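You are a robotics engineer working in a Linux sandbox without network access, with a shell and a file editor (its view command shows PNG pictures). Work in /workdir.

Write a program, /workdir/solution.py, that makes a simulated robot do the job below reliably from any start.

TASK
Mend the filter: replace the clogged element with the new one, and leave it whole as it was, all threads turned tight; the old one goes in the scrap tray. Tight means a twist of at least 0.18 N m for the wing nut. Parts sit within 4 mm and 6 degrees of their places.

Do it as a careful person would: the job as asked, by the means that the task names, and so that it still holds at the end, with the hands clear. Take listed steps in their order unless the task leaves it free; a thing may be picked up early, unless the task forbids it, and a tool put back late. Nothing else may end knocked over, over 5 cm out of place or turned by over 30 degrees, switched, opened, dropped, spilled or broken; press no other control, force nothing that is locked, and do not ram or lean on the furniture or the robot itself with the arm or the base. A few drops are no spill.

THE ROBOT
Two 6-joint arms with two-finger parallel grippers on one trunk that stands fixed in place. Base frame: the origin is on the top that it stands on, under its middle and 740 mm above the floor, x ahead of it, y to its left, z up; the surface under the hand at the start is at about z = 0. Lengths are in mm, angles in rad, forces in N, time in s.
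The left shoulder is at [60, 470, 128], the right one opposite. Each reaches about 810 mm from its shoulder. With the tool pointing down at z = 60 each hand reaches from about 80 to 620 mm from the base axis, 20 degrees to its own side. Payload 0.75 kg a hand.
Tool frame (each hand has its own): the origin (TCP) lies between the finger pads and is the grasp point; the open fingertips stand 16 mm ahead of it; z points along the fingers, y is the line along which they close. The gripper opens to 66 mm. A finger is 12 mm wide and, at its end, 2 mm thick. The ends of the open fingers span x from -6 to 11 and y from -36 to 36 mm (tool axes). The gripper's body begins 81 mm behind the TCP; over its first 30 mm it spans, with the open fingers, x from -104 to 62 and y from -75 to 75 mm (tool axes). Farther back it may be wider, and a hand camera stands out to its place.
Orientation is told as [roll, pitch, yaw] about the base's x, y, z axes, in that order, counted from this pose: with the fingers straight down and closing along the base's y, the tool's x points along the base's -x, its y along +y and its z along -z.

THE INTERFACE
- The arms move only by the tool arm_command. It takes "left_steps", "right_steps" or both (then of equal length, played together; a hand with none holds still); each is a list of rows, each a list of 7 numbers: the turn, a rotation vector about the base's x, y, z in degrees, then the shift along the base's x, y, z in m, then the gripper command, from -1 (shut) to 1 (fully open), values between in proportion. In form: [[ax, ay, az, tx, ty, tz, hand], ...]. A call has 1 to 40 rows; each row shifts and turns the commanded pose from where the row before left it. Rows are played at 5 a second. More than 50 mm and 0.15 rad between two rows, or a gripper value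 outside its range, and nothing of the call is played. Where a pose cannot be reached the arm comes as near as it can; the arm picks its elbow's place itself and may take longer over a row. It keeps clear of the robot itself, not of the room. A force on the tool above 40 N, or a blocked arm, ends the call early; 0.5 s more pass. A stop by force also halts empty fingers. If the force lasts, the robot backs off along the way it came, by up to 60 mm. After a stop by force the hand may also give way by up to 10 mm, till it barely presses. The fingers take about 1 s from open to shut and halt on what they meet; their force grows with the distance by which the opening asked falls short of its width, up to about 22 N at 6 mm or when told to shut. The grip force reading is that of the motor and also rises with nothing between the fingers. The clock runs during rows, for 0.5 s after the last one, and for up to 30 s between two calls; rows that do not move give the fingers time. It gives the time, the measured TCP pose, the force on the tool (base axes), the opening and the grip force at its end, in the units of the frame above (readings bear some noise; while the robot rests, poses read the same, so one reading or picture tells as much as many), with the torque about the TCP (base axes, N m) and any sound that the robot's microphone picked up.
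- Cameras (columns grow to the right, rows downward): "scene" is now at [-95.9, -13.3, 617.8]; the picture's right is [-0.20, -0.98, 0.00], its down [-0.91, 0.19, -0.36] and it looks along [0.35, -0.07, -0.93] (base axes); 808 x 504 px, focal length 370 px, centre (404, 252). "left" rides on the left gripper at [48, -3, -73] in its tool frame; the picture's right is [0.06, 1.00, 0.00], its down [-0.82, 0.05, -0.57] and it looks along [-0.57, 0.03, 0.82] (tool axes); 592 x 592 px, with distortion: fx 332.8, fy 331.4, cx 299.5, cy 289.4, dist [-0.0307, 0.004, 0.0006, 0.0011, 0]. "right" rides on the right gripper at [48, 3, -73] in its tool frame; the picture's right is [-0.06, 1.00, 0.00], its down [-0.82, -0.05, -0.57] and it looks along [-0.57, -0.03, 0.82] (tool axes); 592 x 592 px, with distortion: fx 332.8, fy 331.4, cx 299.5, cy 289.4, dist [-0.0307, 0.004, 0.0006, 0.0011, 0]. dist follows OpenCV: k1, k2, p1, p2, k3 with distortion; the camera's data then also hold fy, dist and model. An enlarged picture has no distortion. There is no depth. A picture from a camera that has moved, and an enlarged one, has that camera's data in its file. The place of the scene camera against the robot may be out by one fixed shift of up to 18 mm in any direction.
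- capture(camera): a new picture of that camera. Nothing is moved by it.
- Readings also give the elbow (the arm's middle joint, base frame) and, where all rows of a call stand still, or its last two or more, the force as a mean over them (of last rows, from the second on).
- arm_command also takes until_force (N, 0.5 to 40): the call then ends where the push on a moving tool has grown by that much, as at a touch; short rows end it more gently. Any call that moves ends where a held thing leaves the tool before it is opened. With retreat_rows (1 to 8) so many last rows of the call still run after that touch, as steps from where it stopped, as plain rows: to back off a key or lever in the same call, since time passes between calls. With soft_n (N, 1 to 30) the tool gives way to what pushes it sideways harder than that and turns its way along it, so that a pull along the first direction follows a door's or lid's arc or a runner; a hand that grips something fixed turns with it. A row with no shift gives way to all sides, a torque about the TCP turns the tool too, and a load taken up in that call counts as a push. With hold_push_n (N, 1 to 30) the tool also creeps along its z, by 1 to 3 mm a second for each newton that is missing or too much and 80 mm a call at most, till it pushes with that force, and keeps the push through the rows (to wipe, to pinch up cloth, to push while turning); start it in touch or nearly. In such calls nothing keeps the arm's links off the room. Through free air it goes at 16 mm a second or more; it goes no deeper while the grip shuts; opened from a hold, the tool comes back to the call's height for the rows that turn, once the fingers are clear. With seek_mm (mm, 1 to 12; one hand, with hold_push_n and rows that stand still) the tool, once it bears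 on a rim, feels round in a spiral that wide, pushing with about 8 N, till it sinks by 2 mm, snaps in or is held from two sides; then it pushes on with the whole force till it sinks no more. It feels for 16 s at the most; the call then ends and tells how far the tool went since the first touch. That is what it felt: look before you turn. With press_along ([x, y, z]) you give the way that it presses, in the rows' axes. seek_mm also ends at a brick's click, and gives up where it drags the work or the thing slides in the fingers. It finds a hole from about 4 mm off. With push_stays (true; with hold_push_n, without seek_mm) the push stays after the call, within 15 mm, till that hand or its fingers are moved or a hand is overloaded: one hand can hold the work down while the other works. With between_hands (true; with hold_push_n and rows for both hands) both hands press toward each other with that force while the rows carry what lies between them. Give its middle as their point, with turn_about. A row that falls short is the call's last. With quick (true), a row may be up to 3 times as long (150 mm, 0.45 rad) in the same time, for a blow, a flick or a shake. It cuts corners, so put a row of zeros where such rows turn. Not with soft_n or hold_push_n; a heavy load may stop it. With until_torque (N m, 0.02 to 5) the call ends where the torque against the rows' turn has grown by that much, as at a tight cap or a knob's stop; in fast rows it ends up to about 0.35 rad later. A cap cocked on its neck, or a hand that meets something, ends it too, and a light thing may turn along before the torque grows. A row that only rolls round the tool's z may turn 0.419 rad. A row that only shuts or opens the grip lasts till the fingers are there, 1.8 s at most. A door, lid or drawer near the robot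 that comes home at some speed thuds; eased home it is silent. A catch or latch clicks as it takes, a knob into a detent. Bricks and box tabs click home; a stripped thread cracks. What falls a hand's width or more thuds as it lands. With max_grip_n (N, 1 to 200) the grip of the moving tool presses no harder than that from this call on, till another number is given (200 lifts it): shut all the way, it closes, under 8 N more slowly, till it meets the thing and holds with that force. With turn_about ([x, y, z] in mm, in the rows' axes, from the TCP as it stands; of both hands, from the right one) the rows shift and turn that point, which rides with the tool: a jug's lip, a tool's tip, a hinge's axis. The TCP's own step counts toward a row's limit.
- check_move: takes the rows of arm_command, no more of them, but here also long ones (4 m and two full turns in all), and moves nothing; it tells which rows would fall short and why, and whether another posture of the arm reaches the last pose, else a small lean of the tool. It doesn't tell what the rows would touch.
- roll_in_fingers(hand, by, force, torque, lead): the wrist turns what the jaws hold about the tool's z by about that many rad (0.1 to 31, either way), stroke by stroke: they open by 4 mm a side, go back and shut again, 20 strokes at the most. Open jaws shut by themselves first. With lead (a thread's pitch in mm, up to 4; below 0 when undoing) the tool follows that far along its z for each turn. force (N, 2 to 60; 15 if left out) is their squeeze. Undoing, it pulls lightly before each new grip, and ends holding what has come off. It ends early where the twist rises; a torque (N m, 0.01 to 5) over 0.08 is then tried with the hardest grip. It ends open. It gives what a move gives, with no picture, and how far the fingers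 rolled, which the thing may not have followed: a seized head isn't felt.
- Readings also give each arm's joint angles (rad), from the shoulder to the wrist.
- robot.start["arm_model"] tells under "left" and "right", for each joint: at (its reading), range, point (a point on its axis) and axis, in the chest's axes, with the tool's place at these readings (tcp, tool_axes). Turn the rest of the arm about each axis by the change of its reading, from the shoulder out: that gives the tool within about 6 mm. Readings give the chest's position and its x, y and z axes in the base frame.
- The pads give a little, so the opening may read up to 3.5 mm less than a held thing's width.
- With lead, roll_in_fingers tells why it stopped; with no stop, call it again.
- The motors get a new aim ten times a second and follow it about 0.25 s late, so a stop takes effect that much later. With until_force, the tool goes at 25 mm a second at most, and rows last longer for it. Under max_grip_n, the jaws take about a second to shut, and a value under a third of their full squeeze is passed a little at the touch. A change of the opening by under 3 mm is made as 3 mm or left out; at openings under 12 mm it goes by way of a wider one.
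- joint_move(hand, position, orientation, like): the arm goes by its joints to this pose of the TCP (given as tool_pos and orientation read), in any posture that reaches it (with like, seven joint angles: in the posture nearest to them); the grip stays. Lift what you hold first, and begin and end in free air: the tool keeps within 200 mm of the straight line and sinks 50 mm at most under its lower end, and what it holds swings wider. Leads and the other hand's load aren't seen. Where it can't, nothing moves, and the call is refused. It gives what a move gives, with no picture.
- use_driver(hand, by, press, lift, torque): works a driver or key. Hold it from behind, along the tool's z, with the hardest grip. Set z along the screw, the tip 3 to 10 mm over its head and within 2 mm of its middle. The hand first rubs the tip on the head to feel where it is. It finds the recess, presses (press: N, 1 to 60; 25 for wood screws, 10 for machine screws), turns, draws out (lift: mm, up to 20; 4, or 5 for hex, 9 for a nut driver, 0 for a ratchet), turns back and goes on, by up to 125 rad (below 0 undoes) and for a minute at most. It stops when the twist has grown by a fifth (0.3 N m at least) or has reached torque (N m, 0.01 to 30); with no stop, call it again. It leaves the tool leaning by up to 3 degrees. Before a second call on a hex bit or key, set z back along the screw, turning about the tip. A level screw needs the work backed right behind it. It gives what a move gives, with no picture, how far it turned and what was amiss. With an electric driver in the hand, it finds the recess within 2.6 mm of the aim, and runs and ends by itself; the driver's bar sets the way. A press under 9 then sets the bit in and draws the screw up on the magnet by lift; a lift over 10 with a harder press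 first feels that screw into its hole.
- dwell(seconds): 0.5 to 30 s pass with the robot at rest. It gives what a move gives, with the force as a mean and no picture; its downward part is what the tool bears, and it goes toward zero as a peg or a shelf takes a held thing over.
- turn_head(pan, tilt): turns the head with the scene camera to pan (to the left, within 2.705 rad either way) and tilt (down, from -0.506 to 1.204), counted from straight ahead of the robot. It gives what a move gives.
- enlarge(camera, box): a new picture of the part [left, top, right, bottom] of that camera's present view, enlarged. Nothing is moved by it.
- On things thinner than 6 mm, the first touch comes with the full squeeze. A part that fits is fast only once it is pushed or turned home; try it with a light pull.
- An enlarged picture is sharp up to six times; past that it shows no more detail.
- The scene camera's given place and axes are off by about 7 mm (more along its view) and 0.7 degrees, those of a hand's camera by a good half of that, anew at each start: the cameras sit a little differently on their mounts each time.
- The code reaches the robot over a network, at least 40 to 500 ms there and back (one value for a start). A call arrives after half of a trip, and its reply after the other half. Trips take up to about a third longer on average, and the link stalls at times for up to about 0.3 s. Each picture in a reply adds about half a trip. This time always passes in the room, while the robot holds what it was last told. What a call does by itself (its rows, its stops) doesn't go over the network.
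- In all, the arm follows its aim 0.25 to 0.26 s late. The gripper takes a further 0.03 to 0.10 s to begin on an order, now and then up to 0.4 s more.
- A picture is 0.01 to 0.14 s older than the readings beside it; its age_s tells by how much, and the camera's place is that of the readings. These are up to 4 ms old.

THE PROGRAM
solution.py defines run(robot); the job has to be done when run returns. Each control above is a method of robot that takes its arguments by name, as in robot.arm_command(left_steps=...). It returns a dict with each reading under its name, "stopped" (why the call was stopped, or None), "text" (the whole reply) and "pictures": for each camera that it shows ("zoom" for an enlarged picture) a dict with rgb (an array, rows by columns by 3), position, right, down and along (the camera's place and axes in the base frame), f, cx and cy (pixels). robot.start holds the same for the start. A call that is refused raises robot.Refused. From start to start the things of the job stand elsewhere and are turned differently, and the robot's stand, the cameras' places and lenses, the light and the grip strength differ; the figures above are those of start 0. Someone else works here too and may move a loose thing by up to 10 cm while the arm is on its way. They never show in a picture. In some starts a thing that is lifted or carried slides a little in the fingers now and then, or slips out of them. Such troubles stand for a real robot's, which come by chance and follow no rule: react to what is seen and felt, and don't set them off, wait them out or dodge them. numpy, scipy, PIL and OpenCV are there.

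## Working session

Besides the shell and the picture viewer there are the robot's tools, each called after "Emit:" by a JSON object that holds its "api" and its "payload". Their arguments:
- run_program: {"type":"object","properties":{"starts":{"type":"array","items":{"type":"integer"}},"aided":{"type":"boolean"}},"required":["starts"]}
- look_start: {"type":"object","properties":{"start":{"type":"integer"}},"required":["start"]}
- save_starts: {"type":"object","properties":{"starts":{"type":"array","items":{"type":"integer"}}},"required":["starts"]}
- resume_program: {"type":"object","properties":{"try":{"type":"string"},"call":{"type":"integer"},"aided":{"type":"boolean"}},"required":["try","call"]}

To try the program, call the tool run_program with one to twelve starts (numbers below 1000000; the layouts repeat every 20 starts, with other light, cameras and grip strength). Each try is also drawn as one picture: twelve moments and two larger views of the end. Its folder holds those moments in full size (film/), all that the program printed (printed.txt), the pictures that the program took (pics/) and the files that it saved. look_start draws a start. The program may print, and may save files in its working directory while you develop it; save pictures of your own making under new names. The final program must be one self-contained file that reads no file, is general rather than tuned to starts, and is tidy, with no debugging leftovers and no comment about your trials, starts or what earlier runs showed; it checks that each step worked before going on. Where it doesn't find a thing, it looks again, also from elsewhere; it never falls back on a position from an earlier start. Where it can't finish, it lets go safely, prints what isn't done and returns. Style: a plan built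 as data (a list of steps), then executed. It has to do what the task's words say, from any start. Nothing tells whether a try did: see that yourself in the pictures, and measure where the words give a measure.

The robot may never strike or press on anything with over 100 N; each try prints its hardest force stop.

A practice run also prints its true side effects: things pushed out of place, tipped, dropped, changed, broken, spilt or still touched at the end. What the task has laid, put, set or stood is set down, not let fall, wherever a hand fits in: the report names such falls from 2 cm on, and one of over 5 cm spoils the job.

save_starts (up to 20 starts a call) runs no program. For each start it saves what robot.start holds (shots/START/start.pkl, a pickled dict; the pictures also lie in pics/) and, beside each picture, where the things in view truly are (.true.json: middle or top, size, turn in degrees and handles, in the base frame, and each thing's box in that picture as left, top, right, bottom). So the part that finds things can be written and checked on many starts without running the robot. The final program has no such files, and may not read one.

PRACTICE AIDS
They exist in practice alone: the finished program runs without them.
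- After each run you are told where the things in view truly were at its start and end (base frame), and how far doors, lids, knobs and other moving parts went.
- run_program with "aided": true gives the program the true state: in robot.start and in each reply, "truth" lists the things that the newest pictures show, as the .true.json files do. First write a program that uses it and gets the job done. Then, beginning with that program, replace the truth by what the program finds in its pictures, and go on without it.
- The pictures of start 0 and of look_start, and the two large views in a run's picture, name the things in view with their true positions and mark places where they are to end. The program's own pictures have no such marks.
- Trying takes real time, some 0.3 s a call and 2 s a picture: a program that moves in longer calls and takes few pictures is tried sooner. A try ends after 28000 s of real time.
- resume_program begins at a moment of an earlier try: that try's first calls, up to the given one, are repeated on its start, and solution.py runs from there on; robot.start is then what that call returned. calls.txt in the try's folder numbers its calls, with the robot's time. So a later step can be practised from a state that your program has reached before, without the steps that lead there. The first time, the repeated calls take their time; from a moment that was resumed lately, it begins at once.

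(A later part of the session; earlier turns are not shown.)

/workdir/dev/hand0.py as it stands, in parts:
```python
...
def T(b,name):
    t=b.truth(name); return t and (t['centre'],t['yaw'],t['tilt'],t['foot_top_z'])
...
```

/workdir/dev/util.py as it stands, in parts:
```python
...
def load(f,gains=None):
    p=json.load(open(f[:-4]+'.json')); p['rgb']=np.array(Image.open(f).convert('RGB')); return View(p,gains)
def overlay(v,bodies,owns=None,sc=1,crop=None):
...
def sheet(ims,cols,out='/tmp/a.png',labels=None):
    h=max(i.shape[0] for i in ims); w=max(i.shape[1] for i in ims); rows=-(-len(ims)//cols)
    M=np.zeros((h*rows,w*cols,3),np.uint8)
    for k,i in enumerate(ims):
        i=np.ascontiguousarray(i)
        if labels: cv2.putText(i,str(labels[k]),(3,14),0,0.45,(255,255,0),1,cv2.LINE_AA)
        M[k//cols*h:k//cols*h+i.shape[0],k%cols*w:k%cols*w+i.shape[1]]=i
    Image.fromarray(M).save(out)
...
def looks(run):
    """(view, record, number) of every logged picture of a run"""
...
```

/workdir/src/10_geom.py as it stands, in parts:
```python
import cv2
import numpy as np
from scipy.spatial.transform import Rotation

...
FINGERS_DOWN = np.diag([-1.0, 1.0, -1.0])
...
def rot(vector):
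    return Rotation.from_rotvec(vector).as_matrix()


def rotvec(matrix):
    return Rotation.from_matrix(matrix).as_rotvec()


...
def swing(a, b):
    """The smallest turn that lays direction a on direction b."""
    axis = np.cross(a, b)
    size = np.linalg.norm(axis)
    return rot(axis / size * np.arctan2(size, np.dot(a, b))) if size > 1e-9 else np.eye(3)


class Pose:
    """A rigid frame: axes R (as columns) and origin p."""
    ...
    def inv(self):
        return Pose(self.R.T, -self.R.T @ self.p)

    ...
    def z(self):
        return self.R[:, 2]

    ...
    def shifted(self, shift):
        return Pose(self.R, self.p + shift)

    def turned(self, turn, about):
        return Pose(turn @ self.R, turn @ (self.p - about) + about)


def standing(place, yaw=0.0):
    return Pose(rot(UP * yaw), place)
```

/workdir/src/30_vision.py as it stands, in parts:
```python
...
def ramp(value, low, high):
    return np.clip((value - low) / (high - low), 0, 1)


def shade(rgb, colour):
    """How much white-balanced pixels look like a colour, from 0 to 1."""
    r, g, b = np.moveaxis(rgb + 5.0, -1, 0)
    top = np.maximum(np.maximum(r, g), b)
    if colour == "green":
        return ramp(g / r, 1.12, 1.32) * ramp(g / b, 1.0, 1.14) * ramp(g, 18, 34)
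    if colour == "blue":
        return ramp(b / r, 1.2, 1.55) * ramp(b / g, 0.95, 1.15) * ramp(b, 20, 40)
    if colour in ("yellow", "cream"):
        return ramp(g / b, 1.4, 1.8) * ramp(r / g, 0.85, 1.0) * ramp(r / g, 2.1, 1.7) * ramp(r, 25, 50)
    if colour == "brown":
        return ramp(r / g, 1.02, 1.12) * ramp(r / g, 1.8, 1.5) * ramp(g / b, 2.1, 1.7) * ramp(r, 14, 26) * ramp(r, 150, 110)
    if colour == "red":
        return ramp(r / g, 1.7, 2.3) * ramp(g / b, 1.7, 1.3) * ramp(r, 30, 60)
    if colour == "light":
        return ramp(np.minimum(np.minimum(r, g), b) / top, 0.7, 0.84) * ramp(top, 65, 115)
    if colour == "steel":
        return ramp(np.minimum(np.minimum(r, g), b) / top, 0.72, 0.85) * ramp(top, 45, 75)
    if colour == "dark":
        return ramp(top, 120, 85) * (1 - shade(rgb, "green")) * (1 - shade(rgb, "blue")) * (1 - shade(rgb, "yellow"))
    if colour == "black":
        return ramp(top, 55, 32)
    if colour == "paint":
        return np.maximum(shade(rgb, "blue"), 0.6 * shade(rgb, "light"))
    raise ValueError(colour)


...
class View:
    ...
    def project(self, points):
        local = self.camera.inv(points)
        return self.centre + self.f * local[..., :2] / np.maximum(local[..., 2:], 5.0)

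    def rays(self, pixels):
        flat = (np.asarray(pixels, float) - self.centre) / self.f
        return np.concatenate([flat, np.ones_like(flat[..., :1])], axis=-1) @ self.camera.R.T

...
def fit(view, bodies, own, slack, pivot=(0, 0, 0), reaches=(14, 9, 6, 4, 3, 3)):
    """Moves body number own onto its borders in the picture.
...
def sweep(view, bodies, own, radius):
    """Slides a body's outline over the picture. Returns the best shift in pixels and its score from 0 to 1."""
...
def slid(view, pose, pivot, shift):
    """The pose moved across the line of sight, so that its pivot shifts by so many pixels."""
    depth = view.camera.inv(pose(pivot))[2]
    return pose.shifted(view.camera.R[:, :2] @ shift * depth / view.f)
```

View /tmp/a.png

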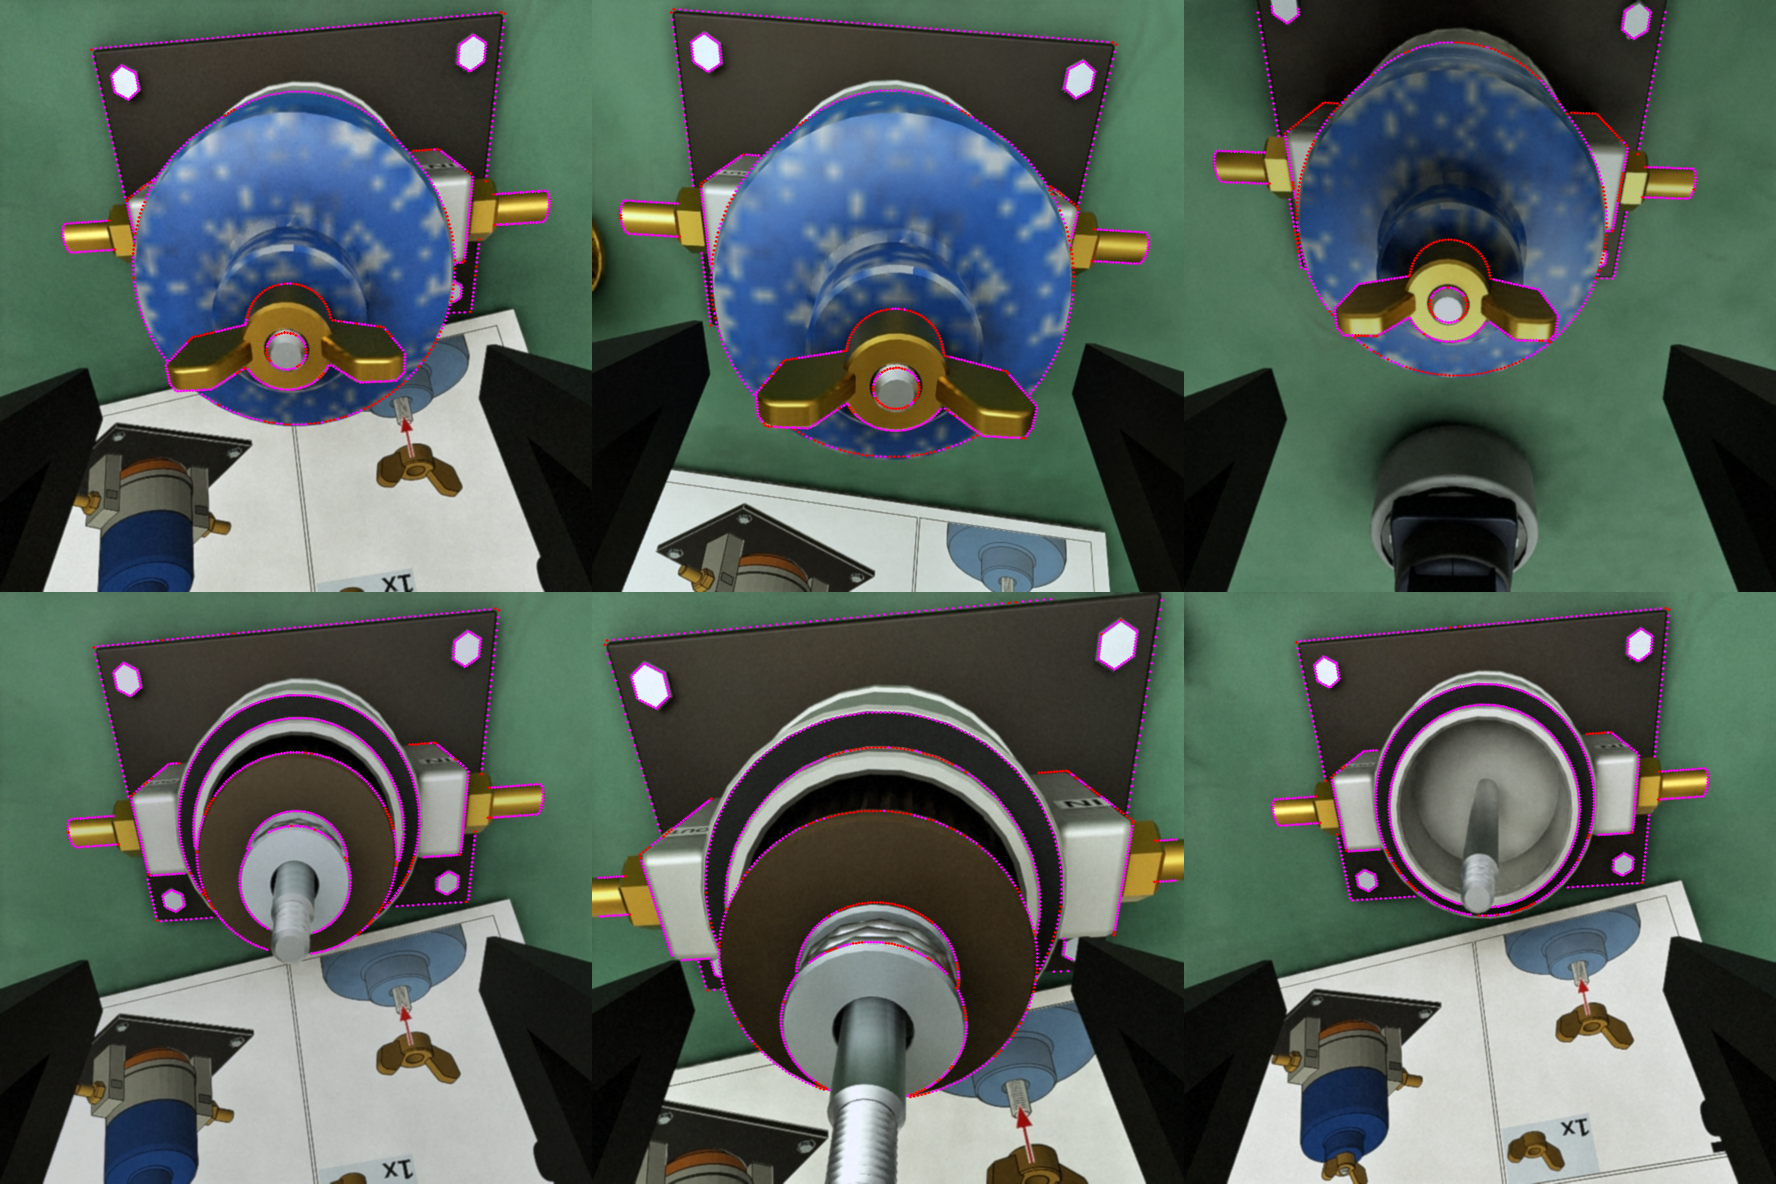

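```bash
cd /workdir && cat > src/20_shapes.py <<'E'


# ---------------------------------------------------------------- shapes (mm; each stands on its own origin)

class Solid:
    """The convex hull of some points, in one colour; weight tells how far its outline is trusted."""

    def __init__(self, points, colour="", weight=1.0):
        self.points, self.colour, self.weight = np.array(points, float), colour, weight

    @cached_property
    def planes(self):
        return np.unique(ConvexHull(self.points, qhull_options="QJ").equations.round(3), axis=0)

    def distance(self, points):
        """How far points are outside of it, at the least."""
        return (points @ self.planes[:, :3].T + self.planes[:, 3]).max(axis=1)


def lathe(*profile, sides=48, at=(0, 0)):
    angles = np.arange(sides) * 2 * np.pi / sides
    return np.array([[at[0] + r * np.cos(a), at[1] + r * np.sin(a), z] for r, z in profile for a in angles])


def block(xs, ys, zs):
    return np.array([[x, y, z] for x in xs for y in ys for z in zs], float)


def base_shape():
    solids = [Solid(block((-54.4, 54.4), (-74, 74), (0, 6.6)), "dark")]
    solids += [Solid(lathe((5.3, 10.5), sides=6, at=(x, y)), "light", 2) for x in (-43.4, 43.4) for y in (-63, 63)]
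    for side in (-1, 1):
        port = Pose([[1, 0, 0], [0, 0, side], [0, -side, 0]], (0, 0, 53.7))
        solids += [Solid(port(lathe((4.8, 63), (4.8, 81.8), sides=24)), "yellow", 2),
                   Solid(port(lathe((8.5, 56), (8.5, 63), sides=6)), "yellow", 0),
                   Solid(block((-13.2, 13.2), (38 * side, 54.3 * side), (6, 65.9)), "light", 0.3)]
    return solids + [Solid(lathe((40.5, 30), (40.5, 75)), "light", 0), Solid(lathe((38, 77)), "dark"),
                     Solid(lathe((32.5, 77), (32.5, 82.5)), "light")]


def stud_shape(foot):
    return [Solid(lathe((5, foot), (4.5, STUD_TOP), sides=16), "stud", 0)]


def nut_shape():
    wing = ((6, 2), (6, 12), (13.5, 23.5), (20, 23.5), (21.8, 20.4), (19.1, 8.5))
    return [Solid(lathe((9, 0), (9, 12.2)), "brass"), Solid(lathe((4.1, 12.2), sides=24), "bore")] + [
        Solid([[x, side * y, z] for x in (-2, 2) for y, z in wing], "brass") for side in (-1, 1)]


def cover_shape():
    return [Solid(lathe((39, 0), (39, 45.8), (17, 52)), "paint"), Solid(lathe((16.5, 52), (16.5, 67)), "paint"),
            Solid(lathe((5.6, 68), sides=24), "black", 2)]


def spring_shape():
    return [Solid(lathe((14, 0), (14, 1.2)), "steel"), Solid(lathe((12.5, 2), (12.5, 15)), "coil", 0),
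            Solid(lathe((14, 14.8), (14, 16)), "steel")]


def element_shape(wall, cap):
    return [Solid(lathe((27.5, 0), (27.5, 64)), wall), Solid(lathe((27.5, 65), (27.5, 66)), cap),
            Solid(lathe((6.8, 66), sides=24), "bore")]


def finger_shape(opening):
    """The two fingers, in the tool's frame."""
    return [Solid(np.vstack([block((-2.5, 7.5), side * (opening / 2 + np.array([0, 2])), [16]),
                             block((-25.5, 15), side * (opening / 2 + np.array([8.4, 23])), [-25])]), "black")
            for side in (-1, 1)]


STUD_TOP = 158.0
BASE = base_shape()
TRAY = [Solid(np.vstack([block((-66, 66), (-71, 71), [0]), block((-70, 70), (-75, 75), [30])]), "red")]
LEAFLET = [Solid(np.vstack([block((-96, 96), (-210, 210), [0]), block([0], (-210, 210), [265])]), "light")]
E
python3 - <<'E'
s=open('/workdir/src/10_geom.py').read()
s=s.replace('''import cv2
import numpy as np
''','''from dataclasses import dataclass
from functools import cached_property

import cv2
import numpy as np
from scipy.spatial import ConvexHull
''')
open('/workdir/src/10_geom.py','w').write(s)
s=open('/workdir/src/30_vision.py').read()
s=s.replace('''    if colour == "brown":''','''    if colour == "brass":
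        return ramp(g / b, 1.2, 1.55) * ramp(r / g, 0.76, 0.9) * ramp(r / g, 2.1, 1.7) * ramp(r, 8, 16)
    if colour == "bore":
        return ramp(top, 110, 55)
    if colour == "brown":''')
open('/workdir/src/30_vision.py','w').write(s)
E
cat > dev/t2.py <<'E'
for f in ('src/10_geom.py','src/20_shapes.py','src/30_vision.py','dev/util.py'): exec(open(f).read())
NUT,COV,SPR,NEW,OLD=nut_shape(),cover_shape(),spring_shape(),element_shape('yellow','cream'),element_shape('black','brown')
lens=Pose(np.array([[-0.06,1,0],[-0.82,-0.05,-0.57],[-0.57,-0.03,0.82]]).T,[47.9,6.8,-68.8]); lens.R=rot(rotvec(lens.R))
ims=[]
def tool(r,h='right'): return Pose(Rotation.from_euler('xyz',r[h+'_orientation']).as_matrix()@FINGERS_DOWN,r[h+'_tool_pos'])
def test(run,k,S,name,stack,withbase=True,lean=0):
    f,r=looks(run)[k]; v=load(f,np.array([0.85,0.86,0.92]) if 0 else None); t=tool(r); lensR=t.R.T@v.camera.R
    t=Pose(rot(np.radians([-0.65,1.0,-1.9]))@t.R,t.p+[3.6,-5.9,-2]); v.camera=t@Pose(lensR,lens.p)
    tr=[x for x in r['truth'] if x['name']==name][0]; P=standing([*tr['centre'][:2],tr['centre'][2]-tr['size'][2]/2],np.radians(tr['yaw']+90))
    Fg=(finger_shape(r['right_opening']),t); W=standing([200,0,0])
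    if withbase:
        B=[(BASE,W)]+[(s,standing([200,0,z])) for s,z in stack]+[(S,P),Fg]
        sh,sc=sweep(v,B,0,30); c=v.project(W([0,0,70])); A=W.turned(swing(v.rays(c),v.rays(c+sh)),v.camera.p)
        for it in range(2):
            B[0]=(BASE,A); A,sb=fit(v,B,0,[10,10,10,4,4,4],pivot=(0,0,100))
            v.camera=W@A.inv@v.camera; A=W; B[0]=(BASE,W); Fg=(Fg[0],v.camera@Pose(lensR,lens.p).inv); B[-1]=Fg
    else: B=[(S,P),Fg]; sb=0
    o=len(B)-2; res=[]
    for trial in range(4):
        Q=P.shifted(np.random.randn(3)*1.5).turned(rot(np.radians(np.random.randn(3)*2)),P.p); B[o]=(S,Q)
        sh,sc=sweep(v,B,o,20 if withbase else 50); B[o]=(S,slid(v,Q,[0,0,tr['size'][2]/2],sh))
        Q,share=fit(v,B,o,[5,5,5,5,5,20],pivot=(0,0,tr['size'][2]/2)); res.append(np.r_[Q.p-P.p,np.degrees(Q.z[:2]),share,sc])
    res=np.array(res); print(run,k,name,'base %.2f'%sb,'foot',Q.p,'err',res.mean(0),'sd',res.std(0)[:5])
    B[o]=(S,Q); ims.append(overlay(v,B,[0,o] if withbase else [o]))
test('012_start7',124,COV,'filter cover',[]);test('012_start7',131,COV,'filter cover',[]);test('012_start7',133,COV,'filter cover',[]);test('012_start7',138,COV,'filter cover',[])
test('012_start7',147,COV,'filter cover',[],False)
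for k in (173,175,177): test('013_start7',k,SPR,'hold-down spring',[(OLD,40)])
test('013_start7',186,SPR,'hold-down spring',[],False)
test('011_start7',10,NUT,'wing nut',[(COV,76)]);test('010_start7',153,NUT,'wing nut',[(COV,76)]);test('010_start7',151,NUT,'wing nut',[(COV,76)])
test('012_start7',120,NUT,'wing nut',[],False);test('013_start7',186,NUT,'wing nut',[],False)
test('013_start7',244,NEW,'new element',[],False);test('013_start7',240,NEW,'new element',[],False)
sheet([cv2.resize(i,None,fx=.75,fy=.75,interpolation=cv2.INTER_AREA) for i in ims],4)
E
python3 dev/t2.py
```

```text
012_start7 124 filter cover base 0.95 foot [198.63   0.09  75.61] err [-1.06  0.06 -0.2   1.18 -0.18  0.47  0.34] sd [0.52 0.1  0.28 0.62 0.14]
012_start7 131 filter cover base 0.96 foot [200.02  -0.01  76.38] err [ 0.03  0.05  0.45 -0.03  0.03  0.49  0.31] sd [0.01 0.04 0.05 0.04 0.04]
012_start7 133 filter cover base 0.97 foot [196.64   0.15  96.34] err [-1.08 -0.24 -0.4   0.96 -0.06  0.6   0.39] sd [1.32 0.23 0.73 1.66 0.31]
012_start7 138 filter cover base 0.91 foot [199.11   1.94 170.72] err [-0.88 -0.05 -2.27 -0.36  0.29  0.76  0.53] sd [0.01 0.01 0.01 0.01 0.01]
012_start7 147 filter cover base 0.00 foot [ 207.99 -279.19    0.95] err [ 1.99  2.82  0.99 -0.21 -0.7   0.98  0.73] sd [0.   0.01 0.04 0.03 0.01]
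013_start7 173 hold-down spring base 0.92 foot [200.49  -0.07 106.31] err [ 0.5  -0.09  0.33 -2.48  3.43  0.68  0.41] sd [0.01 0.03 0.1  0.51 0.32]
013_start7 175 hold-down spring base 0.94 foot [200.98  -0.04 129.92] err [ 0.99 -0.08 -1.08 -1.04  1.95  0.84  0.37] sd [0.01 0.03 0.   0.03 0.18]
013_start7 177 hold-down spring base 0.96 foot [201.43  -0.33 165.66] err [ 0.43 -0.33 -1.34 -0.83  2.27  0.8   0.34] sd [0.01 0.01 0.01 0.02 0.03]
013_start7 186 hold-down spring base 0.00 foot [ 130.87 -135.24   -0.85] err [-1.13  3.78 -0.84  0.19 -1.07  0.93  0.69] sd [0.   0.01 0.01 0.02 0.08]
011_start7 10 wing nut base 0.96 foot [199.83  -0.17 143.98] err [-0.17 -0.18 -0.01 -0.54  0.06  0.6   0.55] sd [0.01 0.01 0.01 0.01 0.03]
010_start7 153 wing nut base 0.94 foot [203.95  -0.18 168.63] err [-0.3   2.   -1.46  0.    1.24  0.53  0.33] sd [0.35 0.2  0.13 2.43 0.73]
010_start7 151 wing nut base 0.91 foot [202.31   0.81 157.  ] err [-0.71  1.8  -1.99  2.46 -0.03  0.61  0.42] sd [0.01 0.01 0.01 0.04 0.04]
012_start7 120 wing nut base 0.00 foot [ 168.84 -165.58    1.34] err [-0.19  3.46  1.4   0.5  -1.51  0.92  0.81] sd [0.01 0.03 0.03 0.02 0.11]
013_start7 186 wing nut base 0.00 foot [ 167.81 -164.43   -0.38] err [-1.17  4.55 -0.42 -0.44 -0.46  0.95  0.82] sd [0.02 0.01 0.04 0.06 0.03]
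013_start7 244 new element base 0.00 foot [  79.79 -251.64   -0.35] err [-1.2   4.37 -0.35  0.06 -1.17  0.96  0.69] sd [0.01 0.01 0.   0.01 0.01]
013_start7 240 new element base 0.00 foot [  78.84 -249.6     1.48] err [-2.15  6.36  1.53  0.41 -1.25  0.98  0.67] sd [0.01 0.03 0.04 0.02 0.02]
```

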